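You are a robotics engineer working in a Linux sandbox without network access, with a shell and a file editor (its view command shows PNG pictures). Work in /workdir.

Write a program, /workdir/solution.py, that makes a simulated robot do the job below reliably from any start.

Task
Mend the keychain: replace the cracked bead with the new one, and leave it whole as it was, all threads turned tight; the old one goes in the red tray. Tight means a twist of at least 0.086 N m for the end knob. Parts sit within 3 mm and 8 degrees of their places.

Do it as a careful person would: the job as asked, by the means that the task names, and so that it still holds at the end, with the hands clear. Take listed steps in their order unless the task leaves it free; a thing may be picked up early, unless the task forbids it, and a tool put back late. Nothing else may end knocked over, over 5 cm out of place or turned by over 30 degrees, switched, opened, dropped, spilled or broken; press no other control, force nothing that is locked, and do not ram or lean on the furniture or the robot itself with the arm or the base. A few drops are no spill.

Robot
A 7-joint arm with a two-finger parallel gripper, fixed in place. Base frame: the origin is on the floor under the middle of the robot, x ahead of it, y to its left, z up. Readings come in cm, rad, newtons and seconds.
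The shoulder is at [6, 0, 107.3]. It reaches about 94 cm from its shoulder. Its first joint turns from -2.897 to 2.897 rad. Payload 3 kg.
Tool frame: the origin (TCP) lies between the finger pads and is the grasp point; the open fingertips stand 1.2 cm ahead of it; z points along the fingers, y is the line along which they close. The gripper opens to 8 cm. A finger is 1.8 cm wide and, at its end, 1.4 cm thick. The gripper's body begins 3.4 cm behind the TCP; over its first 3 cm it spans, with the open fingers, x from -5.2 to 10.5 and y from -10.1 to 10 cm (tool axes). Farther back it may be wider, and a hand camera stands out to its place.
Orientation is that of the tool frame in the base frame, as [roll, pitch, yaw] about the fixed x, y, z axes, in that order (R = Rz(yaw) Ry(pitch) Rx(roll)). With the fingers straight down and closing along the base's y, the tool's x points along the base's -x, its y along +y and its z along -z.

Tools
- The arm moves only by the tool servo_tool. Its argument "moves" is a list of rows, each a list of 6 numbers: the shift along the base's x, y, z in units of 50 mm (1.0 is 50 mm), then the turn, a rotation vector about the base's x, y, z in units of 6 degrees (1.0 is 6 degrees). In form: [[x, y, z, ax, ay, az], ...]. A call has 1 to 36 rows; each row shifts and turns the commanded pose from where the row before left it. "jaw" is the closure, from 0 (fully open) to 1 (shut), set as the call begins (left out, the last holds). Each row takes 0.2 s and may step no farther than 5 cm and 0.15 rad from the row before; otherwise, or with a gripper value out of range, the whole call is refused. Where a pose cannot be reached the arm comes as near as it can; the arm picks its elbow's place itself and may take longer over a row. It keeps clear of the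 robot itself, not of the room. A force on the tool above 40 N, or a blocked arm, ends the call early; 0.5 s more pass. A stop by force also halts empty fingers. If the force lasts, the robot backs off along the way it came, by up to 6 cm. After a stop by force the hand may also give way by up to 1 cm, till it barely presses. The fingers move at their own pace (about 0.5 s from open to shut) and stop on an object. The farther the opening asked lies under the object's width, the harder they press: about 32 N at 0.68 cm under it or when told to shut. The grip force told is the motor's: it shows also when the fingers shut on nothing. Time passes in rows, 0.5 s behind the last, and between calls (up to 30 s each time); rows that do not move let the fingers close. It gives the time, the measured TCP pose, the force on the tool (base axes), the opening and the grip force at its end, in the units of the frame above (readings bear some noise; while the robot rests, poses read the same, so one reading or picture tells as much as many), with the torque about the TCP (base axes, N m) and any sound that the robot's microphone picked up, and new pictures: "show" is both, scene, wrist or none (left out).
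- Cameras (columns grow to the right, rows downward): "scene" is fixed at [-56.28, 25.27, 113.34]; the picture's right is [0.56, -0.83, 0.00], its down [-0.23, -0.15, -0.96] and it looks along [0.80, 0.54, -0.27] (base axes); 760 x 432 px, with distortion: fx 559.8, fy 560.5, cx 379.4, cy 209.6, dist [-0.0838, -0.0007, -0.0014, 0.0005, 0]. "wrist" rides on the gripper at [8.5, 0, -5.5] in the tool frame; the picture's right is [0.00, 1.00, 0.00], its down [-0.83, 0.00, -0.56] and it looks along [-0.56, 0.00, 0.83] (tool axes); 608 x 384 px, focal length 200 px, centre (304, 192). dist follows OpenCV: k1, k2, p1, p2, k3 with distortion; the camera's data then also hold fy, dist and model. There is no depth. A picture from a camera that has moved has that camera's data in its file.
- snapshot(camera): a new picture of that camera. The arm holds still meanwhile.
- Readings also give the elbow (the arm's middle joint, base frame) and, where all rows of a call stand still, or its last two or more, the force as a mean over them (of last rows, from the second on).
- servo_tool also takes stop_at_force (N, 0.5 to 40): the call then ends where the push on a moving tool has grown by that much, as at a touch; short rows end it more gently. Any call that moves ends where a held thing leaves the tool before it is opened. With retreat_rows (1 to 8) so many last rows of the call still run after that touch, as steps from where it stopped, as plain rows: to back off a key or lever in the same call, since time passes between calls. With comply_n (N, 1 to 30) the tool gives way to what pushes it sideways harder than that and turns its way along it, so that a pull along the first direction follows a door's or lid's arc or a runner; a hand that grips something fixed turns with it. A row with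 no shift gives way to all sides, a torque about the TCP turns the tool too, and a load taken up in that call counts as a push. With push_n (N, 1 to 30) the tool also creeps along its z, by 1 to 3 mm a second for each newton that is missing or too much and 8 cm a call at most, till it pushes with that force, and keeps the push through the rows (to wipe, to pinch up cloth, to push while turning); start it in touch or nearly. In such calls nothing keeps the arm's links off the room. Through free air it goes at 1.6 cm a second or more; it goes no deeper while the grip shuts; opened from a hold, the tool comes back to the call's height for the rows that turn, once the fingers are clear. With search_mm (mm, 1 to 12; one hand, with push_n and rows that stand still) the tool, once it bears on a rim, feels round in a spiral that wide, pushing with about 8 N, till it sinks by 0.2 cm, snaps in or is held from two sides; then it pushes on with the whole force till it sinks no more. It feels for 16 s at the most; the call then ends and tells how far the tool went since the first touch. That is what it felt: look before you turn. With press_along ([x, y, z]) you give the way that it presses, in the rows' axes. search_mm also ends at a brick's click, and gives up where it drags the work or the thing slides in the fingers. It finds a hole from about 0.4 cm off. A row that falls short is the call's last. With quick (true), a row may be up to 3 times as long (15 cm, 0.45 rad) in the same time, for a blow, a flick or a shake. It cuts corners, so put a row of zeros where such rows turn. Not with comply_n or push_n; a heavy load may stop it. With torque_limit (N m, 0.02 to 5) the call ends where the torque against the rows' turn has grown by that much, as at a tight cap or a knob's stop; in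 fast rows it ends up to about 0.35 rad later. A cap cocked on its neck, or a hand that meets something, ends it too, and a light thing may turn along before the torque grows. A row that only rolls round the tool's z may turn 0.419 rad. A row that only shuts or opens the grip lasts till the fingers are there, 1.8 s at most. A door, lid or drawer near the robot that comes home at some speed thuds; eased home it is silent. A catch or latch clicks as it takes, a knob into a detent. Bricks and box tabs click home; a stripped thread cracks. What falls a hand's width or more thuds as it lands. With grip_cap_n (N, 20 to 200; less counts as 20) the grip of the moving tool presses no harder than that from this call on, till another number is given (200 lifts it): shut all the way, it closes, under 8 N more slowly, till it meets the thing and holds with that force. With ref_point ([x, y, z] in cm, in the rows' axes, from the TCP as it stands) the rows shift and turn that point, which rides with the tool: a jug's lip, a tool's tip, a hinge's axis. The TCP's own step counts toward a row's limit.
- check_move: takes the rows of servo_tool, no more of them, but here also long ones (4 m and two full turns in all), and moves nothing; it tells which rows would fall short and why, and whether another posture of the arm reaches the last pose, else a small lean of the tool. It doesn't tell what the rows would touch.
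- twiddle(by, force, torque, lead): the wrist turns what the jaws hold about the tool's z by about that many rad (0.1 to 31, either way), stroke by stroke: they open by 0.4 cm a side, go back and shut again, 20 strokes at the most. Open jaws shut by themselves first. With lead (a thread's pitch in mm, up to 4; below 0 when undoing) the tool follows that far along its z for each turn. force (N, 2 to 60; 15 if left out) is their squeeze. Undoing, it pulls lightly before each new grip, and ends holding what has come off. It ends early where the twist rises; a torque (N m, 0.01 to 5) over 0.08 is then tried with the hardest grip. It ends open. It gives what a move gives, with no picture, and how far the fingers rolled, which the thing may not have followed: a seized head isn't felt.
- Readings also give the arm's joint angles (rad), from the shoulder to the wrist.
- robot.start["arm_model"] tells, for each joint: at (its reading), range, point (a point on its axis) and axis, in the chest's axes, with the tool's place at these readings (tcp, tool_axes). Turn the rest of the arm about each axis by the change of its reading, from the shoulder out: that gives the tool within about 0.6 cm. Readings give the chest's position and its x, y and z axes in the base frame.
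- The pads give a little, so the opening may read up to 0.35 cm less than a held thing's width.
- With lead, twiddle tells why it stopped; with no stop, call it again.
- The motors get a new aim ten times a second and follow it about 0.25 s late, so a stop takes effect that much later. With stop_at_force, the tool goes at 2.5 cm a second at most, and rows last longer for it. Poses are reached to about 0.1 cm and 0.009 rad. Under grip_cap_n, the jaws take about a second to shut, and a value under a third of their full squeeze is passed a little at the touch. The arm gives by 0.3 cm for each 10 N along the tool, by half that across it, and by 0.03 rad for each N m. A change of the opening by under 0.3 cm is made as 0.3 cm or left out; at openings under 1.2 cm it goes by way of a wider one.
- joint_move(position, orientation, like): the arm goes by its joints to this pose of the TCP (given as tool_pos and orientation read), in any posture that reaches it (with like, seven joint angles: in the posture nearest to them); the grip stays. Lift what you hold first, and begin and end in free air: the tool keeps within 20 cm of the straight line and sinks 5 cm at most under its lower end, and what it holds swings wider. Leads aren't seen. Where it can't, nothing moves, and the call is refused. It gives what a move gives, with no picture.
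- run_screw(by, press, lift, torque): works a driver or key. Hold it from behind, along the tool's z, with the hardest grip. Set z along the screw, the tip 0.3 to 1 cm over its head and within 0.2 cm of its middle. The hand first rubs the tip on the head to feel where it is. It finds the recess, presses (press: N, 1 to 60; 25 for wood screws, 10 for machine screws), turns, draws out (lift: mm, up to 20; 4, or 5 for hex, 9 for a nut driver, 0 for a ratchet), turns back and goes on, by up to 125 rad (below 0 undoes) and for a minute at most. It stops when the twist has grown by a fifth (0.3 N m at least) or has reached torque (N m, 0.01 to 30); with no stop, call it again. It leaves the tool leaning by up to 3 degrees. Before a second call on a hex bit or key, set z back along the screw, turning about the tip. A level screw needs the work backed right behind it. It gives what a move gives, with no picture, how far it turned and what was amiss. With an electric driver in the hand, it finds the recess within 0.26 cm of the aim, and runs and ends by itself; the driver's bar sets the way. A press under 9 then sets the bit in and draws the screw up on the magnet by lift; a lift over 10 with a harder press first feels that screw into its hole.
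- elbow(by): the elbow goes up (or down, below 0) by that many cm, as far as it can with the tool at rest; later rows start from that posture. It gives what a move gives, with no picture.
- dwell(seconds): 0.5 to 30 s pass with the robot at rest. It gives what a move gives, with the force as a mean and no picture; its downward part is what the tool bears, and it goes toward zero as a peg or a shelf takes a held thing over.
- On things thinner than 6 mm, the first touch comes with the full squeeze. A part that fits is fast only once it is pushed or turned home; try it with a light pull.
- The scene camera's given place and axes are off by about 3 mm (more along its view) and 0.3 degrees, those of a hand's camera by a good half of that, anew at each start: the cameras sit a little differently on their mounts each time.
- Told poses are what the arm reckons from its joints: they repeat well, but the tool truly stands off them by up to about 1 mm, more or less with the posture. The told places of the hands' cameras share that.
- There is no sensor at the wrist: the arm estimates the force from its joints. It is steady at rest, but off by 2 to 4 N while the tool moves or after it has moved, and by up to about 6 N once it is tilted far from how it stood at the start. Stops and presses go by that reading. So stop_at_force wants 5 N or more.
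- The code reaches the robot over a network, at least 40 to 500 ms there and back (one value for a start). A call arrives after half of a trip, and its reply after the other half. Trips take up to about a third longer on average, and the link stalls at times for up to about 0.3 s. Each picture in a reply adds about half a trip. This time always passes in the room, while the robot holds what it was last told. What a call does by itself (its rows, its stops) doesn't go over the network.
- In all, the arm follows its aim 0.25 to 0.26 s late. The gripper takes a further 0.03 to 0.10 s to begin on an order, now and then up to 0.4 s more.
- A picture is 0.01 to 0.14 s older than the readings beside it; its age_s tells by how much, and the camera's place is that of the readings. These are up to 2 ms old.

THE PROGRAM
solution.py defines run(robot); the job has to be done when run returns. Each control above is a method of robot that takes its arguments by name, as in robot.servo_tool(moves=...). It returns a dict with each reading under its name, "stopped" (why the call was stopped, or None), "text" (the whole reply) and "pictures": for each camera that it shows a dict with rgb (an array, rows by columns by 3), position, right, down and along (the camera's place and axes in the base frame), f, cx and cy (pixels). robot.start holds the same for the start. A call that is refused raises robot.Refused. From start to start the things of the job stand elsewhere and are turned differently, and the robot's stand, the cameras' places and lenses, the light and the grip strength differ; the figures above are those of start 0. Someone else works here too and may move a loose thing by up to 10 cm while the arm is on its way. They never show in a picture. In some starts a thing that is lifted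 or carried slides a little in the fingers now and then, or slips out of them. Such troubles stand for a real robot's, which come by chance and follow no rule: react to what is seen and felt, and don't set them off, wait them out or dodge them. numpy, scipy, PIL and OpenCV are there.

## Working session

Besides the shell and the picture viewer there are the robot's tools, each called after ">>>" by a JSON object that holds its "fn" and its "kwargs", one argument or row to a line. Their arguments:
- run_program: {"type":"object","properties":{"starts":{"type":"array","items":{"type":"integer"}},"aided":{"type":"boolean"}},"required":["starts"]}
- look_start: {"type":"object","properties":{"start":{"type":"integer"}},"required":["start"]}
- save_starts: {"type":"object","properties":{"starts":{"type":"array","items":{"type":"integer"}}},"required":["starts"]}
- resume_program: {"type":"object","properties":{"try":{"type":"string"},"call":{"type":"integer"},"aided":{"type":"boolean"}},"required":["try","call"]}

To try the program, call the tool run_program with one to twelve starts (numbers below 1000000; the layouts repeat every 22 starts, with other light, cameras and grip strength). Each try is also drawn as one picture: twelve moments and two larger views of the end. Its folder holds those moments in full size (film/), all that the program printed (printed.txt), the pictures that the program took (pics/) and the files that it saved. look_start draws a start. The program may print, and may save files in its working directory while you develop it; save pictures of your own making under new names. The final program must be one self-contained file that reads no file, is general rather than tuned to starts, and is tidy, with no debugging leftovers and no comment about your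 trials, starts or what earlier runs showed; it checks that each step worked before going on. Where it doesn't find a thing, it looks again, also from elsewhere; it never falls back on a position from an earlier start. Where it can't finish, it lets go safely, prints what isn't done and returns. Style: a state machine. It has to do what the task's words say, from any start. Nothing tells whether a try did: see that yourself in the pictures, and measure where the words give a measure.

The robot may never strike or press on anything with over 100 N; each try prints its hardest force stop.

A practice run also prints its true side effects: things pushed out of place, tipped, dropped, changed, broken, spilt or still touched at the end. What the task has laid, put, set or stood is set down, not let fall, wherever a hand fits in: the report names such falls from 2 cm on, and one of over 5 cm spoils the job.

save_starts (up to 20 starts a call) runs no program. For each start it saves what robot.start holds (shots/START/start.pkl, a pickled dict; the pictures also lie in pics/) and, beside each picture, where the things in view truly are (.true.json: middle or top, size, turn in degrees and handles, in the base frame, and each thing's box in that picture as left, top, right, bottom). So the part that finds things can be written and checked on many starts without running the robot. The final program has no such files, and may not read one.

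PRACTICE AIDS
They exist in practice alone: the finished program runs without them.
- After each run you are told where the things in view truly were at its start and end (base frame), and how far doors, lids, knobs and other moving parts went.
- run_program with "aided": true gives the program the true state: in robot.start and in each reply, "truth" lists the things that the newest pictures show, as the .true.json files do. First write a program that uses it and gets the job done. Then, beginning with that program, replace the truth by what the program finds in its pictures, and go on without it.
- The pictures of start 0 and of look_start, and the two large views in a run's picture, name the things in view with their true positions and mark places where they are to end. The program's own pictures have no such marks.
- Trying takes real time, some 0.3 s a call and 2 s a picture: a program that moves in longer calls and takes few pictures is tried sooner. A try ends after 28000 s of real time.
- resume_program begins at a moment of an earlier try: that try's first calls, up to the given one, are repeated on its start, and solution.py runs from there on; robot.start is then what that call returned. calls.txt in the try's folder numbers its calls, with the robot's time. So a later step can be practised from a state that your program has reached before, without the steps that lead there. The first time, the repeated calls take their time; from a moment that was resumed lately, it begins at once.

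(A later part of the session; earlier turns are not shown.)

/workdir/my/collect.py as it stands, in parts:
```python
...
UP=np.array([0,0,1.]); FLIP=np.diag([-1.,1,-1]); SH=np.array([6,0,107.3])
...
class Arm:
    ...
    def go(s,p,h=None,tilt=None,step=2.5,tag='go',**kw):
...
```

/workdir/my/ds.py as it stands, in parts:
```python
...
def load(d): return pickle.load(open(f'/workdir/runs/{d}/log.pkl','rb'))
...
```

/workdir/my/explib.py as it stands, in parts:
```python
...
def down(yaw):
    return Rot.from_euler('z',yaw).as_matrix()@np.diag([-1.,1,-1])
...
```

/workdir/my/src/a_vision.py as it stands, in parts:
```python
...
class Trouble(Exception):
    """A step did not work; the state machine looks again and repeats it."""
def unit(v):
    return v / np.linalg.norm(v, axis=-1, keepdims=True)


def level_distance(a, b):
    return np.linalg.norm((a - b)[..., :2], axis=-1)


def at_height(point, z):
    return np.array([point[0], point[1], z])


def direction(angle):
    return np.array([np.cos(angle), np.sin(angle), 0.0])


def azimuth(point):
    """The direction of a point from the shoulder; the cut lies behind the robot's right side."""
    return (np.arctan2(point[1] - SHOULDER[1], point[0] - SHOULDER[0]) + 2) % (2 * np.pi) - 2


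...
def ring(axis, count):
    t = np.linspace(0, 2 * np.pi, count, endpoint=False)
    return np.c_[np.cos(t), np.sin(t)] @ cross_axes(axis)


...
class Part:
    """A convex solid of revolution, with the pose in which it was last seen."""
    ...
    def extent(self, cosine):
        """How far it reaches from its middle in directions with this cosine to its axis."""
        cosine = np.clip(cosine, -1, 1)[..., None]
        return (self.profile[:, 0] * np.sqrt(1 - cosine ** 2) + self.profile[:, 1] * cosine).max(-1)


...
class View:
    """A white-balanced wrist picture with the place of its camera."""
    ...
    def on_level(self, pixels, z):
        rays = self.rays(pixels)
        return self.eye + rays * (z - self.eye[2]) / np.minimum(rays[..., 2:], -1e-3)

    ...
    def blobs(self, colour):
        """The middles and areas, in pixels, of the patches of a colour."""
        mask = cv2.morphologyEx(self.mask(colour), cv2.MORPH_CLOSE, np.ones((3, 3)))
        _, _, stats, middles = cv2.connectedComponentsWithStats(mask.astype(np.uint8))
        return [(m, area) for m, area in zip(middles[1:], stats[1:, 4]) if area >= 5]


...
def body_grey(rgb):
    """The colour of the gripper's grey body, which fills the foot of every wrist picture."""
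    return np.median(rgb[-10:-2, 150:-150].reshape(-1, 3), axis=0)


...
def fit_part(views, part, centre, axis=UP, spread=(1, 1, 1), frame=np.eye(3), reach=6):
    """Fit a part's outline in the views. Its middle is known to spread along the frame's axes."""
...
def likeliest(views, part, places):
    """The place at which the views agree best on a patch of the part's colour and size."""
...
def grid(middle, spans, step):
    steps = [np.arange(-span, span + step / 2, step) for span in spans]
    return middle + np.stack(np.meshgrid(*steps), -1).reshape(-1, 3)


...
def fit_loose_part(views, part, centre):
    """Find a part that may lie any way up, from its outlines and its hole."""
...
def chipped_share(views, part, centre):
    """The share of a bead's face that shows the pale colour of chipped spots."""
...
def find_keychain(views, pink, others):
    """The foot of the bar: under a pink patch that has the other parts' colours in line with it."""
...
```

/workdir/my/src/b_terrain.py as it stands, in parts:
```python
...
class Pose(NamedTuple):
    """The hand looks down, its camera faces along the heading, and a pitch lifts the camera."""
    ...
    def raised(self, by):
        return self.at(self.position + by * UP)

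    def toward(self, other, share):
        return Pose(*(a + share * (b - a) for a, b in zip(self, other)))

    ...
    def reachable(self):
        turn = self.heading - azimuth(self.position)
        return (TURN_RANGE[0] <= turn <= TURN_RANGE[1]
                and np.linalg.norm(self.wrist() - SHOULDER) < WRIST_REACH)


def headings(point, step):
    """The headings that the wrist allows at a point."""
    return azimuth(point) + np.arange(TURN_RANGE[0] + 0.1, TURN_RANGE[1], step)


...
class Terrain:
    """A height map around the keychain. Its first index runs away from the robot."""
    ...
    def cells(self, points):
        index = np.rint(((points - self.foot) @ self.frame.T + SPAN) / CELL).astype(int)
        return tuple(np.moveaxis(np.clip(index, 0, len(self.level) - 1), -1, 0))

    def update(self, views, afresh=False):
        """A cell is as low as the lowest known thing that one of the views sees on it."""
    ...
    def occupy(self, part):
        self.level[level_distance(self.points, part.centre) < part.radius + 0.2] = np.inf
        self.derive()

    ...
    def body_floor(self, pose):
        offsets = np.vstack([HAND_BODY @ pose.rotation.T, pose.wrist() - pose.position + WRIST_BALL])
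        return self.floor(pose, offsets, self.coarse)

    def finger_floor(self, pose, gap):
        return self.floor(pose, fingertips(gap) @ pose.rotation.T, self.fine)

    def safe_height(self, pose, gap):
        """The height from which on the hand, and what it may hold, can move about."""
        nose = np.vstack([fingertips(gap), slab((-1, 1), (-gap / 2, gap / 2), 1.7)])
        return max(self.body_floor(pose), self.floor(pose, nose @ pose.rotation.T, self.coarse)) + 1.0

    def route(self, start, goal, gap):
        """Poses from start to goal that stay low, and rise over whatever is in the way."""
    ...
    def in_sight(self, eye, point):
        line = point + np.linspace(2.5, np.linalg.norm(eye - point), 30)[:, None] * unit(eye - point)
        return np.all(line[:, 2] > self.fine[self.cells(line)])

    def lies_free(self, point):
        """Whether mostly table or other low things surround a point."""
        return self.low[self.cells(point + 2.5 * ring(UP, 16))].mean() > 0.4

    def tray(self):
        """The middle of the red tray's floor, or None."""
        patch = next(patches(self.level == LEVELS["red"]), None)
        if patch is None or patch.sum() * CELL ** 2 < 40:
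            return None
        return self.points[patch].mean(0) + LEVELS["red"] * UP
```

View /workdir/my/z.png

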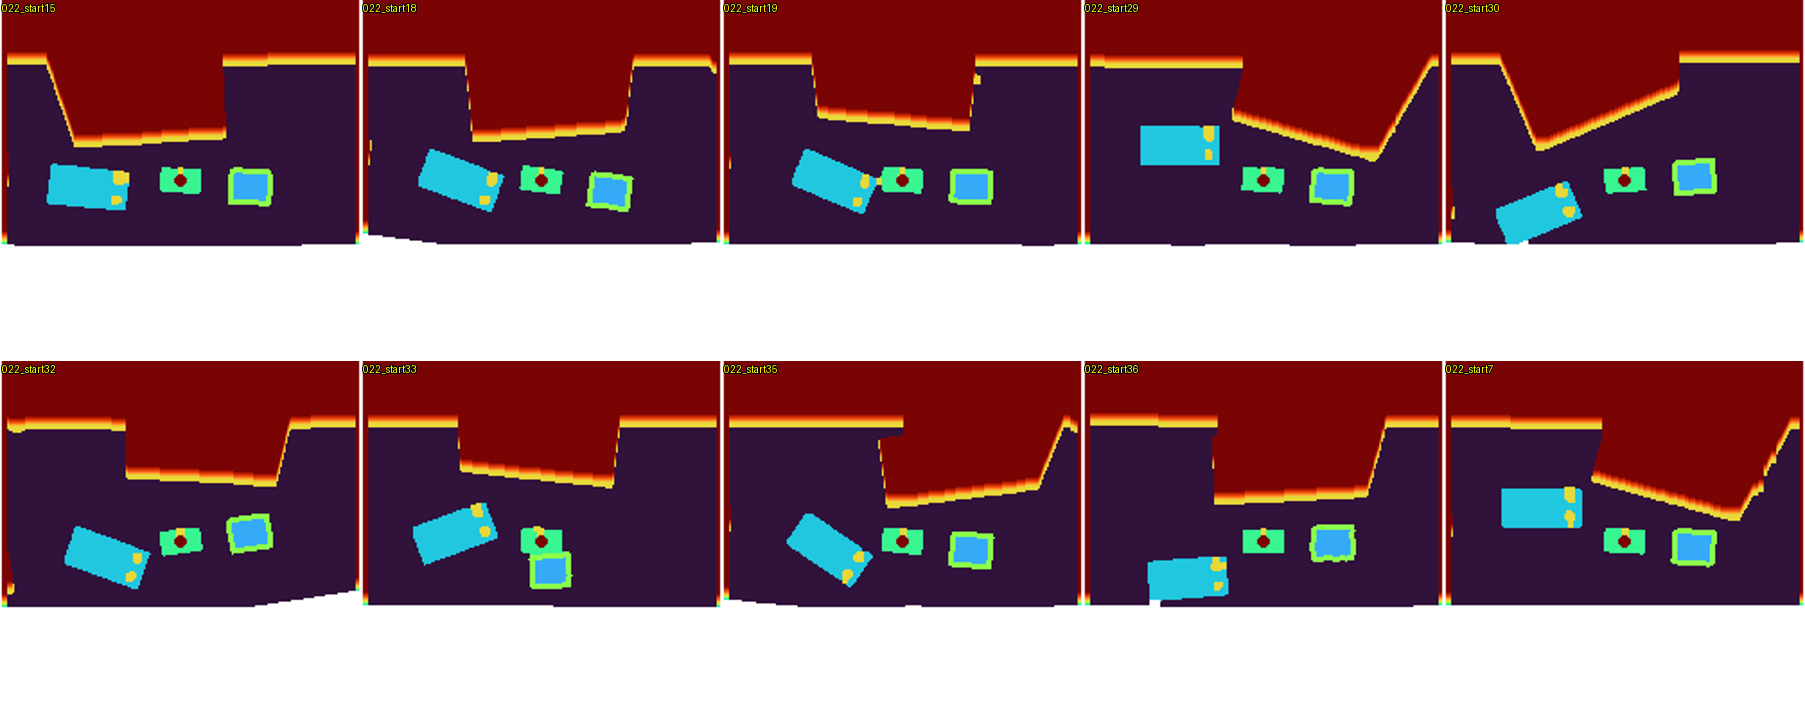

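```bash
cd /workdir/my/src; cat > c_arm.py <<'E'


# ---------------------------------------------------------------------------------------------
# The arm
# ---------------------------------------------------------------------------------------------

FAST, GENTLE, CREEP = 2.5, 1.0, 0.15             # cm a row
GRIP_FORCE, TOUCH_FORCE = 24, 6                  # N
LOOKOUT_RADIUS, LOOKOUT_HEIGHT, FRONT = 48.0, 112.0, 1.2


def around_shoulder(angle, radius, z):
    return Pose(at_height(SHOULDER + radius * direction(angle), z), angle)


def row(shift, turn):
    return [*(shift / 5).tolist(), *(np.degrees(turn) / 6).tolist()]


class Arm:
    """Moves in terms of poses, and keeps track of the pose that the robot was last told."""

    def __init__(self, robot):
        self.robot = robot
        self.gains, self.mount = np.ones(3), CAMERA_MOUNT
        self.note(robot.start)

    def note(self, reply):
        self.reply, self.gap = reply, reply["finger_gap"]
        self.position = np.array(reply["tool_pos"], float)
        self.rotation = Rotation.from_euler("xyz", reply["orientation"]).as_matrix()
        self.aim = self.position, self.rotation

    @property
    def pose(self):
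        heading = np.arctan2(-self.rotation[0, 1], self.rotation[1, 1])
        wound = azimuth(self.position) - self.reply["joint angles"][6]
        heading += 2 * np.pi * round((wound - heading) / (2 * np.pi))
        return Pose(self.position, heading, np.arctan2(self.rotation[2, 0], -self.rotation[2, 2]))

    def servo(self, rows, **options):
        """Run rows. True if a touch that was asked for ended them; any other stop is trouble."""
        self.note(self.robot.servo_tool(moves=rows, **options))
        stop = self.reply["stopped"]
        if stop and not ("stop_at_force" in options and "force" in stop):
            raise Trouble(stop)
        return bool(stop)

    def follow(self, poses, step=FAST, **options):
        """Go through poses; True if a touch ended the move."""
        (position, rotation), rows = self.aim, []
        for pose in poses:
            shift = pose.position - position
            turn = Rotation.from_matrix(pose.rotation @ rotation.T).as_rotvec()
            count = 1 + int(max(np.linalg.norm(shift) / step, np.linalg.norm(turn) / 0.14))
            rows += [row(shift / count, turn / count)] * count
            position, rotation = pose.position, pose.rotation
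        for first in range(0, len(rows), 36):
            if self.servo(rows[first:first + 36], **options):
                return True
        if np.linalg.norm(self.position - position) > 0.8:
            raise Trouble("the arm fell short of its aim")
        # The readings are trusted a little, so that the aim cannot drift away from the robot's own.
        drift = Rotation.from_matrix(self.rotation @ rotation.T).as_rotvec()
        self.aim = (position + 0.25 * (self.position - position),
                    Rotation.from_rotvec(0.25 * drift).as_matrix() @ rotation)
        return False

    def move(self, goal, step=FAST, **options):
        start = self.pose
        count = 1 + int(abs(goal.heading - start.heading) / 1.5)
        return self.follow([start.toward(goal, k / count) for k in range(1, count + 1)], step, **options)

    def feel(self, goal, step=CREEP):
        """Move slowly until the hand touches something; True if it did."""
        return self.move(goal, step, stop_at_force=TOUCH_FORCE)

    def roll(self, angle):
        """Turn about the tool's own axis; above 0 is the way that tightens."""
        count = 1 + int(abs(angle) / 0.38)
        self.servo([row(np.zeros(3), self.rotation[:, 2] * angle / count)] * count)

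    def open(self, gap):
        aim, gripped = self.aim, self.reply["grip_force"] > 5
        self.servo([[0] * 6], jaw=1 - gap / 8)
        if not gripped:
            self.aim = aim

    def grip(self, force=GRIP_FORCE):
        aim = self.aim
        self.servo([[0] * 6], jaw=1, grip_cap_n=force)
        self.aim = aim

    def picture(self):
        return self.robot.snapshot(camera="wrist")["pictures"]["wrist"]

    def look(self):
        return View(self.picture(), self.position, self.rotation, self.mount, self.gains)

    def calibrate(self, views):
        """Take the camera's place on the hand from views with fully open fingers."""
        mounts = [mount for mount in map(camera_mount, views) if mount is not None]
        if mounts:
            self.mount = np.median(mounts, axis=0)
        for view in views:
            view.eye = view.tool + view.rotation @ self.mount

    def balance_white(self):
        grey = body_grey(self.picture()["rgb"])
        self.gains = grey.mean() / grey

    def come_to_front(self):
        """Bring the hand high up in front, by way of the side if the arm is hooked round the mast."""
        self.move(self.pose.at(at_height(self.position, max(self.position[2], LOOKOUT_HEIGHT - 4))))
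        front = around_shoulder(FRONT, LOOKOUT_RADIUS, LOOKOUT_HEIGHT)
        straight = row(front.position - self.position, (front.heading - self.pose.heading) * UP)
        if "would fall short" in self.robot.check_move(moves=[straight]):
            start, side = azimuth(self.position), 3.1
            self.move(self.pose.at(around_shoulder(start, 56, 110).position))
            way = [(angle, 53, 110) for angle in np.linspace(start, side, 5)[1:]] + [(side, 30, 121)]
            way += [(angle, 10, 121) for angle in np.linspace(side, FRONT, 4)] + [(FRONT, 30, 121)]
            for place in way:
                self.move(around_shoulder(*place))
        self.move(front)
        if abs(self.reply["joint angles"][2]) > 0.15:          # the elbow hangs to one side
            angles = Rotation.from_matrix(front.rotation).as_euler("xyz")
            self.note(self.robot.joint_move(position=front.position.tolist(), orientation=angles.tolist(),
                                            like=[FRONT, -0.1, 0, 2, 0, 1, 0]))
E
cat > d_job.py <<'E'


# ---------------------------------------------------------------------------------------------
# Finding and handling the parts
# ---------------------------------------------------------------------------------------------

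HOVER = 17.4                     # height of the TCP over the table for a look at the bar
GRIP_DEPTH = 0.4                 # a part's middle sits this far ahead of the TCP
FINGER_ROOM = 1.4                # the fingers open this much wider than a part
CHIPPED = 0.02                   # the least share of chipped spots that marks the cracked bead


class Hold(NamedTuple):
    """A part in the fingers, with its middle and its axis in the tool frame."""
    part: Part
    centre: np.ndarray
    axis: np.ndarray


def standing_pitch(part, axis):
    """The pitch at which a part stands upright that has this axis in the tool frame."""
    pitch = np.arctan2(axis[0], -axis[2])
    return (pitch + np.pi / 2) % np.pi - np.pi / 2 if part.reversible else pitch


class Workshop:
    """What the robot knows of the table, and the skills that the steps of the job are made of."""

    def __init__(self, robot):
        self.arm = Arm(robot)
        self.knob = Part("end knob", "gold", KNOB, 13.8)
        self.pink = Part("pink bead", "pink", SMALL_BEAD, 12.05)
        self.cracked = Part("cracked bead", "teal", LARGE_BEAD, 10.1)
        self.new = Part("new bead", "teal", LARGE_BEAD, 10.1)
        self.purple = Part("purple bead", "purple", SMALL_BEAD, 5.55)
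        self.rod = Part("bar's end", "gold", ROD_END, ROD_TOP)
        self.foot = self.terrain = self.hold = None
        self.overview = []
        self.failed_grasps = []

    # Getting about

    def over_bar(self, height, turn=0.0, pitch=0.0):
        return Pose(self.foot + height * UP, azimuth(self.foot) + turn, pitch)

    def near_bar(self, part):
        return (part.centre is not None and level_distance(part.centre, self.foot) < 3
                and part.centre[2] > self.foot[2] + 5)

    def travel(self, goal, step=FAST):
        self.arm.follow(self.terrain.route(self.arm.pose, goal, self.arm.gap), step)

    def above(self, pose):
        """The lowest pose straight over this one from which the hand can move about."""
        height = self.terrain.safe_height(pose, max(self.arm.gap, 4))
        return pose.at(at_height(pose.position, max(height, pose.position[2])))

    def rise(self):
        self.arm.move(self.above(self.arm.pose), GENTLE)

    # Looking

    def views_from_above(self, offsets):
        """Views from high over the table, at these offsets (ahead, to the left) from the bar."""
        views, ahead = [], direction(azimuth(self.foot))
        height = self.foot[2] + 32
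        self.arm.move(self.arm.pose.at(at_height(self.arm.position, height)))
        for forward, left in offsets:
            pose = Pose(self.foot + forward * ahead + left * np.cross(UP, ahead) + 32 * UP, azimuth(self.foot))
            while not pose.reachable():
                pose = pose.at(pose.position - direction(azimuth(pose.position)))
            self.arm.move(pose)
            views.append(self.arm.look())
        return views

    def survey(self, wide=False):
        """Look the table over and map it afresh."""
        offsets = [(-16, 0), (-3, -16), (-3, 16), (-3, 0)]
        if wide:
            offsets = [(-16, -32), (0, -30), (-16, 32), (0, 30)] + offsets
        self.overview = self.views_from_above(offsets)
        self.map_table()

    def map_table(self):
        self.terrain = Terrain(self.foot, self.overview[-1])
        self.terrain.update(self.overview)

    def look_at_bar(self, height=HOVER):
        views = []
        turns = (1.2, 0, -1.2) if self.arm.pose.heading > azimuth(self.foot) else (-1.2, 0, 1.2)
        for turn in turns:
            if level_distance(self.arm.position, self.foot) > 3:
                self.travel(self.over_bar(height + 1, turn))
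            self.arm.move(self.over_bar(height, turn))
            views.append(self.arm.look())
        return views

    def seen_on_bar(self, views, part, slack=0.6):
        """Whether the part is on the bar, which may lean; if so, its pose is noted."""
        places = grid(self.foot + part.seat * UP, (2.5, 2.5, slack), 0.25)
        centre = likeliest(views, part, places)
        seen = fit_part(views, part, centre, reach=10)
        seen = fit_part(views, part, seen.centre, unit(seen.centre - self.foot - 2 * UP), reach=3)
        if seen.score < 0.3 or np.linalg.norm(seen.centre - centre) > 1:
            return False
        part.centre, part.axis = seen.centre, seen.axis
        return True

    def candidates(self, view, part, level):
        """Places at a level where a view shows a patch that could be the part."""
        places = []
        for pixel, area in view.blobs("brass" if part.colour == "gold" else part.colour):
            place = view.on_level(pixel, level)
            size = view.focal * part.radius / max((place - view.eye) @ view.axes[2], 1)
            if (0.12 < area / (np.pi * size ** 2) < 2.5 and self.terrain.lies_free(place)
                    and level_distance(place, self.foot) < SPAN):
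                places.append(place)
        return places

    def viewpoints(self, point):
        """Up to four poses that show a point from near by and from different sides."""
        options = []
        for heading, beyond, pitch in product(headings(point, 0.35), (0, 6.5, -5), (0, -0.3, 0.4)):
            pose = self.above(Pose(point + beyond * direction(heading) + 3.3 * UP, heading, pitch))
            eye = pose.position + pose.rotation @ self.arm.mount
            sight = unit(point - eye)
            if (pose.reachable() and (sight @ pose.rotation)[2] > 0.6 and (sight @ pose.rotation)[0] < 0
                    and self.terrain.in_sight(eye, point)):
                options.append((pose, sight, np.linalg.norm(point - eye) + 8 * abs(pitch)))
        chosen = []
        for _ in range(min(4, len(options))):
            def worth(option):
                apart = min((np.linalg.norm(option[1] - other[1]) for other in chosen), default=1)
                return min(apart, 0.9) / option[2]
            chosen.append(max(options, key=worth))
        poses = sorted((option[0] for option in chosen), key=lambda pose: pose.heading)
        nearer_end = poses and self.arm.pose.heading > (poses[0].heading + poses[-1].heading) / 2
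        return poses[::-1] if nearer_end else poses

    def examine(self, part, place):
        """Whether the part lies at rest at or near a place; if so, its pose is noted."""
        for _ in range(4):
            views = []
            for pose in self.viewpoints(place):
                self.travel(pose)
                views.append(self.arm.look())
                patches_seen = self.candidates(views[-1], part, place[2])
                nearest = min(patches_seen, key=lambda p: level_distance(p, place), default=None)
                if nearest is None or level_distance(nearest, place) > 2.5:
                    break
            if len(views) < 3:
                if not views or nearest is None or level_distance(nearest, place) > 12:
                    return False
                place = nearest
                continue
            self.terrain.update(views)
            centre = likeliest(views, part, grid(at_height(place, self.foot[2] + 1.6), (2.5, 2.5, 1), 0.2))
            seen = fit_loose_part(views, part, fit_part(views, part, centre, reach=10).centre)
            last = fit_part(views[-1:], part, seen.centre, seen.axis, spread=(0.01,) * 3, reach=2)
            if min(seen.score, last.score) > 0.45 and 0.6 < seen.centre[2] - self.foot[2] < 3.2:
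                if part.colour == "teal" and (chipped_share(views, part, seen.centre) > CHIPPED) != (part is self.cracked):
                    return False
                part.centre, part.axis = seen.centre, seen.axis
                self.terrain.occupy(part)
                return True
            place = place if nearest is None else nearest
        return False

    def locate(self, part):
        """Find a part: where it last was, else on the bar, else anywhere on the table."""
        self.arm.open(4.5)
        level = self.foot[2] + 1.4
        if self.near_bar(part):
            if self.seen_on_bar(self.look_at_bar(), part):
                return
        elif part.centre is not None and self.examine(part, at_height(part.centre, level)):
            return
        last = self.foot if part.centre is None else part.centre
        others = [p.centre for p in (self.new, self.cracked) if p is not part and p.centre is not None]
        for wide in (False, True):
            self.survey(wide)
            sightings = [place for view in self.overview for place in self.candidates(view, part, level)]
            agreed = [place for place in sightings
                      if sum(level_distance(place, other) < 1.5 for other in sightings) > (0 if wide else 1)]
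            agreed.sort(key=lambda place: level_distance(place, last)
                        + 100 * any(level_distance(place, other) < 1.5 for other in others))
            tried = []
            for place in agreed:
                if len(tried) < 4 and all(level_distance(place, other) > 2.5 for other in tried):
                    tried.append(place)
                    if self.examine(part, place):
                        return
        raise Trouble(f"the {part.name} is nowhere to be seen")

    # Picking up

    def take(self, part):
        """Close on a part and note how it sits in the fingers."""
        self.arm.grip()
        if not 1.3 * part.radius < self.arm.gap < 2.4 * part.radius:
            raise Trouble(f"the fingers missed the {part.name}")
        centre = (part.centre - self.arm.position) @ self.arm.rotation
        self.hold = Hold(part, centre * (1, 0, 1), unit(part.axis @ self.arm.rotation * (1, 0, 1)))

    def take_off_bar(self, part):
        self.arm.open(2 * part.radius + FINGER_ROOM)
        grasp = self.over_bar(0).at(part.centre + GRIP_DEPTH * UP)
        self.arm.move(grasp.at(at_height(grasp.position, self.foot[2] + HOVER)))
        if self.arm.feel(grasp, GENTLE):
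            raise Trouble(f"the fingers met something over the {part.name}")
        self.take(part._replace_axis(UP) if False else part)
        self.arm.move(self.over_bar(part.seat + GRIP_DEPTH + 0.3), GENTLE)
        self.arm.move(self.over_bar(HOVER), GENTLE)

    def best_grasp(self, part):
        """The grasp across the part's axis from which it can best be stood upright."""
        best, gap = (np.inf, None), 2 * part.radius + FINGER_ROOM
        for heading, pitch in product(headings(part.centre, 0.1), np.arange(PITCH_RANGE[0], PITCH_RANGE[1] + 0.01, 0.04)):
            pose = Pose(part.centre, heading, pitch)
            axis = part.axis @ pose.rotation
            if abs(axis[1]) > 0.3:
                continue
            pose = pose.at(part.centre - GRIP_DEPTH * pose.rotation[:, 2])
            standing = standing_pitch(part, axis)
            cost = (3 * abs(standing - np.clip(standing, *PITCH_RANGE)) + max(abs(pitch), min(abs(standing), 1))
                    + 3 * abs(axis[1]) + 0.03 * abs(heading - azimuth(part.centre))
                    + sum(abs(np.sin(heading - other.heading)) < 0.4 for other in self.failed_grasps
                          if level_distance(other.position, part.centre) < 1))
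            if cost >= best[0] or not pose.reachable():
                continue
            shortfall = self.terrain.finger_floor(pose, gap) + 0.05 - pose.position[2]
            pose = pose.at(pose.position - np.clip(shortfall / np.cos(pitch), 0, 0.3) * pose.rotation[:, 2])
            cost += 2 * np.clip(shortfall - 0.3, 0, 1)
            if cost < best[0] and self.terrain.body_floor(pose) + 0.2 < pose.position[2]:
                best = cost, pose
        if best[1] is None:
            raise Trouble(f"there is no room for the hand at the {part.name}")
        return best[1]

    def pick_up(self, part):
        if self.near_bar(part):
            return self.take_off_bar(part)
        grasp = self.best_grasp(part)
        self.arm.open(2 * part.radius + FINGER_ROOM)
        self.travel(self.above(grasp))
        self.failed_grasps.append(grasp)
        if self.arm.feel(grasp, 0.4) and self.arm.position[2] > grasp.position[2] + 0.35:
            raise Trouble(f"the fingers met something beside the {part.name}")
        self.take(part)
        self.failed_grasps.pop()
        self.rise()

    def fetch_upright(self, part, leeway):
        """Get a part into the fingers so that it stands upright at a pitch within the leeway."""
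        for _ in range(7):
            self.locate(part)
            self.pick_up(part)
            if abs(standing_pitch(part, self.hold.axis)) <= leeway:
                return
            self.set_aside()
        raise Trouble(f"the {part.name} does not stay upright")

    # Putting down

    def check_hold(self):
        """See how far the held part has slid down in the fingers; gives the view."""
        part, centre, axis = self.hold
        view, rotation = self.arm.look(), self.arm.rotation
        centre, axis = self.arm.position + rotation @ centre, rotation @ axis
        seen = max((fit_part([view], part, centre - slid * UP, axis, spread=(0.01, 0.01, 0.5))
                    for slid in (0, 0.4, 0.8)), key=lambda sighting: sighting.score)
        if self.arm.gap < part.radius:
            raise Trouble(f"the {part.name} has left the fingers")
        if seen.score > 0.25:
            self.hold = self.hold._replace(centre=(seen.centre - self.arm.position) @ rotation)
        return view

    def holding_at(self, centre, heading, pitch):
        """The pose that brings the held part's middle to a point."""
        pose = Pose(centre, heading, pitch)
        return pose.at(centre - pose.rotation @ self.hold.centre)

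    def let_go(self):
        part, centre, axis = self.hold
        part.centre = self.arm.position + self.arm.rotation @ centre
        part.axis = self.arm.rotation @ axis
        self.hold = None
        self.arm.open(2 * part.radius + FINGER_ROOM)
        return part

    def lower_onto(self, ground, heading, pitch):
        """Lower the held part until it or the fingertips rest on the ground there, and let go."""
        part, _, axis = self.hold
        height = part.extent(-(Pose(ground, heading, pitch).rotation @ axis)[2])
        resting = self.holding_at(ground + height * UP, heading, pitch)
        self.arm.move(resting.raised(0.8), GENTLE)
        if not self.arm.feel(resting.raised(-0.7)):
            raise Trouble(f"the {part.name} found no ground")
        self.terrain.occupy(self.let_go())
        self.rise()

    def free_spot(self, pitch):
        """A roomy place on the bare table near the hand, and the heading to reach it with."""
        terrain = self.terrain
        from_bar = level_distance(terrain.points, self.foot)
        cost = (level_distance(terrain.points, self.arm.position) - 6 * np.minimum(terrain.elbow_room, 4.5)
                - 1.5 * np.minimum(terrain.edge_room, 14) + 3 * np.maximum(12 - from_bar, 0))
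        usable = (terrain.elbow_room > 2.5)[::2, ::2]
        for ground in terrain.points[::2, ::2][usable][np.argsort(cost[::2, ::2][usable])[:400]]:
            for heading in sorted(headings(ground, 0.3), key=lambda h: abs(h - self.arm.pose.heading)):
                poses = [Pose(ground + 1.5 * UP, heading + turn, p) for turn in (0, -0.2, 0.2) for p in {pitch, 0}]
                if all(pose.reachable() and terrain.body_floor(pose) + 0.2 < pose.position[2] for pose in poses):
                    return ground, heading
        raise Trouble("there is no free place on the table")

    def set_aside(self):
        """Put the held part on the table, as nearly upright as the hand can turn it."""
        pitch = np.clip(standing_pitch(self.hold.part, self.hold.axis), *PITCH_RANGE)
        for _ in range(4):
            ground, heading = self.free_spot(pitch)
            self.travel(self.above(self.holding_at(ground + 3 * UP, heading, pitch)))
            self.terrain.update([self.check_hold()])
            if self.terrain.elbow_room[self.terrain.cells(ground)] > 2.5:
                return self.lower_onto(ground, heading, pitch)
        raise Trouble("the free places on the table keep filling up")

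    def put_on_bar(self, tip, depth):
        """Lower the held part over the bar's tip until it rests on something, at least depth down."""
        part = self.hold.part
        heading, pitch = azimuth(self.foot), standing_pitch(part, self.hold.axis)
        entrance = tip + part.half_height * UP
        self.travel(self.holding_at(at_height(tip, self.foot[2] + HOVER), heading, pitch))
        ahead = direction(heading)
        for forward, left in ((0, 0), (0.15, 0), (-0.15, 0), (0, 0.15), (0, -0.15), (0.3, 0), (-0.3, 0)):
            self.check_hold()
            over = self.holding_at(entrance + forward * ahead + left * np.cross(UP, ahead), heading, pitch)
            self.arm.move(over.raised(0.5), GENTLE)
            touched = self.arm.feel(over.raised(-0.9))
            if not touched or self.arm.position[2] < over.position[2] - depth:
                return touched
            self.arm.move(over.raised(1.0), GENTLE)
        raise Trouble(f"the {part.name} does not go on the bar")


# ---------------------------------------------------------------------------------------------
# The job
# ---------------------------------------------------------------------------------------------

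STROKE = 4.8                     # a turn of the wrist from one end of its range to the other
THREAD_PITCH = 0.07
TIGHT = 0.125                    # N m
ATTEMPTS = 6


class State(Enum):
    FIND = "find the keychain"
    UNSCREW = "unscrew the end knob"
    PARK_KNOB = "put the end knob aside"
    PARK_PINK = "put the pink bead aside"
    SCRAP = "put the cracked bead in the red tray"
    THREAD_NEW = "thread the new bead"
    THREAD_PINK = "thread the pink bead"
    SCREW_ON = "start the end knob on its thread"
    TIGHTEN = "tighten the end knob"
    INSPECT = "check the keychain"
    DONE = "done"


class Job(Workshop):
    """One method for each state; it checks its own work and returns the next state."""

    def run(self):
        state, visits = State.FIND, Counter()
        while state is not State.DONE and visits[state] < ATTEMPTS:
            visits[state] += 1
            try:
                state = getattr(self, state.name.lower())()
            except (Trouble, self.arm.robot.Refused) as trouble:
                print(f"Trying to {state.value}: {trouble}")
                self.recover()
        self.withdraw()
        left = list(State)[list(State).index(state):-1]
        print("Not done: " + "; ".join(s.value for s in left) if left else "The keychain is mended.")

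    def recover(self):
        """End with empty fingers, clear of everything."""
        for _ in range(2):
            try:
                if self.terrain is None:
                    return
                if self.hold and self.arm.gap > self.hold.part.radius:
                    self.rise()
                    self.set_aside()
                elif self.hold:
                    self.let_go()
                self.arm.open(4)
                return self.rise()
            except (Trouble, self.arm.robot.Refused) as trouble:
                print(f"While getting clear: {trouble}")

    def withdraw(self):
        if self.foot is not None:
            with suppress(Trouble, self.arm.robot.Refused):
                self.views_from_above([(-16, 0)])

    def find(self):
        arm, others = self.arm, (self.knob, self.cracked, self.purple)
        self.terrain = None
        arm.open(8)
        arm.come_to_front()
        arm.balance_white()
        views = []
        for turn in (0, -0.4, 0.4, -0.9, 0.9, -1.4):
            arm.move(around_shoulder(FRONT + turn, LOOKOUT_RADIUS, LOOKOUT_HEIGHT))
            views.append(arm.look())
            self.foot = find_keychain(views[-2:], self.pink, others)
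            if self.foot is not None and len(views) > 1:
                break
        else:
            raise Trouble("no keychain in sight")
        self.survey()
        arm.calibrate(self.overview + views)
        for height in (HOVER + 3, HOVER):
            views = self.look_at_bar(height)
            if not all(self.seen_on_bar(views, part, slack=1.5) for part in (self.knob, self.pink, self.cracked)):
                raise Trouble("the keychain does not look as it should")
            self.foot = np.mean([p.centre - p.seat * UP for p in (self.knob, self.pink, self.cracked)], axis=0)
        self.map_table()
        places = [p for view in self.overview for p in self.candidates(view, self.new, self.foot[2] + 1.7)]
        self.new.centre = max(places, default=None,
                              key=lambda p: sum(level_distance(p, other) < 1 for other in places))
        return State.UNSCREW

    def pull(self, bead, by):
        """Lift the gripped knob a little; how far it rose, and how far a bead under it rose too."""
        def heights():
            view = self.arm.look()
            return np.array([max((fit_part([view], part, part.centre + lift * UP, spread=(0.02, 0.02, 0.5))
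                                  for lift in (0, by)), key=lambda seen: seen.score).centre[2]
                             for part in (self.knob, bead)])
        before = heights()
        self.arm.move(self.arm.pose.raised(by), GENTLE)
        return heights() - before

    def unscrew(self):
        arm, knob = self.arm, self.knob
        views = self.look_at_bar()
        if not self.seen_on_bar(views, knob):
            return State.PARK_KNOB
        start = self.over_bar(0, TURN_RANGE[0] + 0.1).at(knob.centre + 0.3 * UP)
        arm.move(start.raised(3))
        arm.open(2 * knob.radius + FINGER_ROOM)
        for _ in range(16):
            arm.move(start, GENTLE)
            self.take(knob)
            hold, self.hold = self.hold, None
            arm.roll(-STROKE)
            gripped = arm.pose
            knob_rise, bead_rise = self.pull(self.cracked, 0.45)
            if knob_rise > 0.25 and bead_rise < 0.12:
                self.hold = hold
                arm.move(arm.pose.at(self.foot + HOVER * UP), GENTLE)
                return State.PARK_KNOB
            arm.move(gripped, GENTLE)
            arm.open(2 * knob.radius + FINGER_ROOM)
            arm.roll(STROKE)
            start = start.raised(THREAD_PITCH * STROKE / (2 * np.pi))
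            knob.centre = start.position - 0.3 * UP
        raise Trouble("the knob does not come off")

    def park(self, part):
        for _ in range(7):
            if self.hold:
                self.set_aside()
                self.travel(self.arm.pose.raised(1.5))
                seen = fit_part([self.arm.look()], part, part.centre, spread=(0.1, 0.1, 0.05))
                if seen.score > 0.7 and part.axis[2] ** 2 > 0.9:
                    return
            self.locate(part)
            if not self.near_bar(part) and part.axis[2] > 0.95:
                return
            self.pick_up(part)
        raise Trouble(f"the {part.name} does not stay put")

    def park_knob(self):
        self.park(self.knob)
        return State.PARK_PINK

    def park_pink(self):
        self.park(self.pink)
        return State.SCRAP

    def in_tray(self, part):
        around = part.centre + 2.5 * ring(UP, 16)
        return (not self.near_bar(part)
                and np.mean(self.terrain.level[self.terrain.cells(around)] == LEVELS["red"]) > 0.6)

    def scrap(self):
        bead = self.cracked
        for wide in (False, True):
            if self.terrain.tray() is None:
                self.survey(wide)
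        self.locate(bead)
        if self.in_tray(bead):
            return State.THREAD_NEW
        self.pick_up(bead)
        for _ in range(4):
            ground = self.terrain.tray()
            if ground is None:
                break
            pose = self.tray_pose(ground)
            self.travel(self.above(pose.raised(4)))
            self.terrain.update([self.check_hold()])
            now = self.terrain.tray()
            if now is not None and level_distance(now, ground) < 1.5:
                self.lower_onto(ground, pose.heading, pose.pitch)
                return State.SCRAP
        raise Trouble("the red tray is not where it was seen")

    def tray_pose(self, ground):
        upright = standing_pitch(self.hold.part, self.hold.axis)
        poses = [self.holding_at(ground + 1.2 * UP, heading, pitch)
                 for heading in headings(ground, 0.2) for pitch in np.arange(-0.4, 0.5, 0.1)]
        poses.sort(key=lambda p: abs(p.pitch - upright) + 0.05 * abs(p.heading - self.arm.pose.heading))
        for pose in poses:
            if pose.reachable() and self.terrain.body_floor(pose) + 0.5 < pose.position[2]:
                return pose
        raise Trouble("there is no room for the hand at the red tray")

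    def bar_tip(self, views):
        places = grid(self.foot + (ROD_TOP - 0.3) * UP, (2.5, 2.5, 0), 0.1)
        tip = likeliest(views, self.rod, places) + 0.3 * UP
        seen = fit_part(views, self.rod, tip, spread=(1, 1, 0.02), reach=3)
        if seen.score < 0.3:
            raise Trouble("the bar's tip is not to be seen")
        return seen.centre

    def thread(self, bead):
        """True once the bead is seen in its place; else it is fetched and put on."""
        self.arm.open(4.5)
        views = self.look_at_bar()
        if self.seen_on_bar(views, bead):
            return True
        tip = self.bar_tip(views)
        self.fetch_upright(bead, leeway=0.33)
        self.put_on_bar(tip, depth=0.6)
        pose = self.arm.pose
        seated = self.holding_at(self.foot + bead.seat * UP, pose.heading, pose.pitch)
        self.arm.feel(seated.raised(-0.25), 0.3)
        self.let_go()
        self.rise()
        return False

    def thread_new(self):
        return State.THREAD_PINK if self.thread(self.new) else State.THREAD_NEW

    def thread_pink(self):
        return State.SCREW_ON if self.thread(self.pink) else State.THREAD_PINK

    def screw_on(self):
        arm, knob = self.arm, self.knob
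        arm.open(4.5)
        views = self.look_at_bar()
        if self.seen_on_bar(views, knob):
            return State.TIGHTEN
        tip = self.bar_tip(views)
        self.fetch_upright(knob, leeway=0.03)
        self.put_on_bar(tip, depth=0.05)
        return State.TIGHTEN

    def tighten(self):
        return State.INSPECT

    def inspect(self):
        return State.DONE


def run(robot):
    Job(robot).run()
E
cd /workdir; grep -h 'on end knob\|^on \|touch' runs/014_start3/notes.txt runs/014_start11/notes.txt runs/014_start17/notes.txt| cut -c1-220; python - <<'E'
import sys; sys.path.insert(0,'my')
from ds import *
for t,r in load('014_start3'):
    if t in('on end knob','tw'): print(t,r['text'],'\n')
E
```

```text
  ! touch 132.2 stopped in row 14: the force on the tool changed by as much as was asked; the commanded pose now lies on the row's line, as far along as the tool got []
  ! touch 151.9 stopped in row 13: the force on the tool changed by as much as was asked; the commanded pose now lies on the row's line, as far along as the tool got []
  off touch [0.05 0.07 0.27]
on new bead t 199.0 inhand [ 0.05 -0.08 -0.45] tilt 0 gap 2.38 bar [12.0, 66.5, 81.4] 0
on pink t 220.5 inhand [-0.03  0.03 -0.39] tilt 0 gap 1.86 bar [12.0, 66.5, 81.3] 0
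  ! on end knob 239.2 stopped in row 6: the force on the tool changed by as much as was asked; the commanded pose now lies on the row's line, as far along as the tool got []
on end knob t 239.2 inhand [ 0.05  0.1  -0.45] tilt 0 gap 1.92 bar [12.0, 66.5, 81.3] 0
  ! touch 142.5 stopped in row 14: the force on the tool changed by as much as was asked; the commanded pose now lies on the row's line, as far along as the tool got []
  ! touch 167.2 stopped in row 13: the force on the tool changed by as much as was asked; the commanded pose now lies on the row's line, as far along as the tool got []
  ! touch 191.4 stopped in row 13: the force on the tool changed by as much as was asked; the commanded pose now lies on the row's line, as far along as the tool got []
on new bead t 221.6 inhand [ 0.   -0.01 -0.42] tilt 1 gap 2.44 bar [48.4, 45.6, 81.4] 0
on pink t 247.2 inhand [ 0.02  0.02 -0.46] tilt 0 gap 1.91 bar [48.4, 45.6, 81.3] 0
  off on end knob [0.03 0.07 0.31]
on end knob t 270.9 inhand [ 0.06 -0.06 -0.48] tilt 0 gap 1.93 bar [48.5, 45.6, 81.3] 0
  ! touch 124.7 stopped in row 13: the force on the tool changed by as much as was asked; the commanded pose now lies on the row's line, as far along as the tool got []
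  ! touch 143.5 stopped in row 14: the force on the tool changed by as much as was asked; the commanded pose now lies on the row's line, as far along as the tool got []
  ! touch 163.1 stopped in row 13: the force on the tool changed by as much as was asked; the commanded pose now lies on the row's line, as far along as the tool got []
on new bead t 189.8 inhand [ 0.09 -0.01 -0.49] tilt 0 gap 2.48 bar [17.0, 76.5, 81.3] 0
on pink t 208.7 inhand [ 0.02  0.   -0.56] tilt 0 gap 1.89 bar [17.0, 76.5, 81.3] 0
  off on end knob [0.05 0.02 0.28]
on end knob t 226.7 inhand [-0.08 -0.05 -0.47] tilt 0 gap 1.89 bar [17.1, 76.5, 81.3] 0
on end knob time: 239.2
tool_pos: [11.95, 66.4, 88.65]
orientation: [-3.14, 0.002, -1.943]
contact_force: [-1.3, -0.3, 1.6]
ft_torque: [-0.06, 0.11, 0.01]
finger_gap: 1.92
grip_force: 22.1
joint angles: [1.304, 0.583, 0.201, 1.744, -0.154, 0.829, 0.375]
elbow: [10.8, 23.69, 129.19]
joints allow a turn about the tool's z of: [2.269, -4.363]
chest position: [-0.01, -0.01, 107.29]
chest axes: [[1.0, 0.0, 0.0], [0.0, 1.0, 0.0], [0.0, 0.0, 1.0]]
stopped in row 6: the force on the tool changed by as much as was asked; the commanded pose now lies on the row's line, as far along as the tool got 

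tw time: 299.4
tool_pos: [12.08, 66.33, 88.6]
orientation: [3.136, -0.006, 2.407]
contact_force: [0.2, -0.7, 0.5]
mean force: [-0.14, -0.54, 0.53]
ft_torque: [-0.04, 0.16, -0.15]
finger_gap: 3.07
grip_force: 0.0
joint angles: [1.752, 0.595, -0.309, 1.749, 0.234, 0.827, 2.072]
elbow: [4.09, 24.3, 129.11]
chest position: [-0.01, -0.01, 107.29]
chest axes: [[1.0, 0.0, 0.0], [0.0, 1.0, 0.0], [0.0, 0.0, 1.0]]
fingers rolled: 17.628
strokes: 7 

tw time: 367.5
tool_pos: [12.16, 66.4, 88.51]
orientation: [3.138, -0.014, 2.389]
contact_force: [-0.3, 0.1, -0.6]
mean force: [-0.27, -0.04, -0.63]
ft_torque: [-0.16, 0.23, -0.06]
finger_gap: 3.06
grip_force: 0.1
joint angles: [1.761, 0.599, -0.319, 1.749, 0.257, 0.824, 2.072]
elbow: [4.0, 24.3, 129.01]
chest position: [-0.01, -0.01, 107.29]
chest axes: [[1.0, 0.0, 0.0], [0.0, 1.0, 0.0], [0.0, 0.0, 1.0]]
fingers rolled: 18.85
strokes: 7 

tw time: 389.6
tool_pos: [12.13, 66.41, 88.47]
orientation: [-3.14, 0.007, -1.475]
contact_force: [-0.3, 0.0, 0.6]
mean force: [-0.42, -0.12, 0.59]
ft_torque: [-0.05, 0.1, -0.21]
finger_gap: 3.02
grip_force: 0.0
joint angles: [1.285, 0.586, 0.218, 1.747, -0.166, 0.819, -0.087]
elbow: [11.11, 23.7, 129.21]
chest position: [-0.01, -0.01, 107.29]
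chest axes: [[1.0, 0.0, 0.0], [0.0, 1.0, 0.0], [0.0, 0.0, 1.0]]
fingers rolled: 1.641
strokes: 3
stopped: the twist at the wrist rose to the torque asked for 
```

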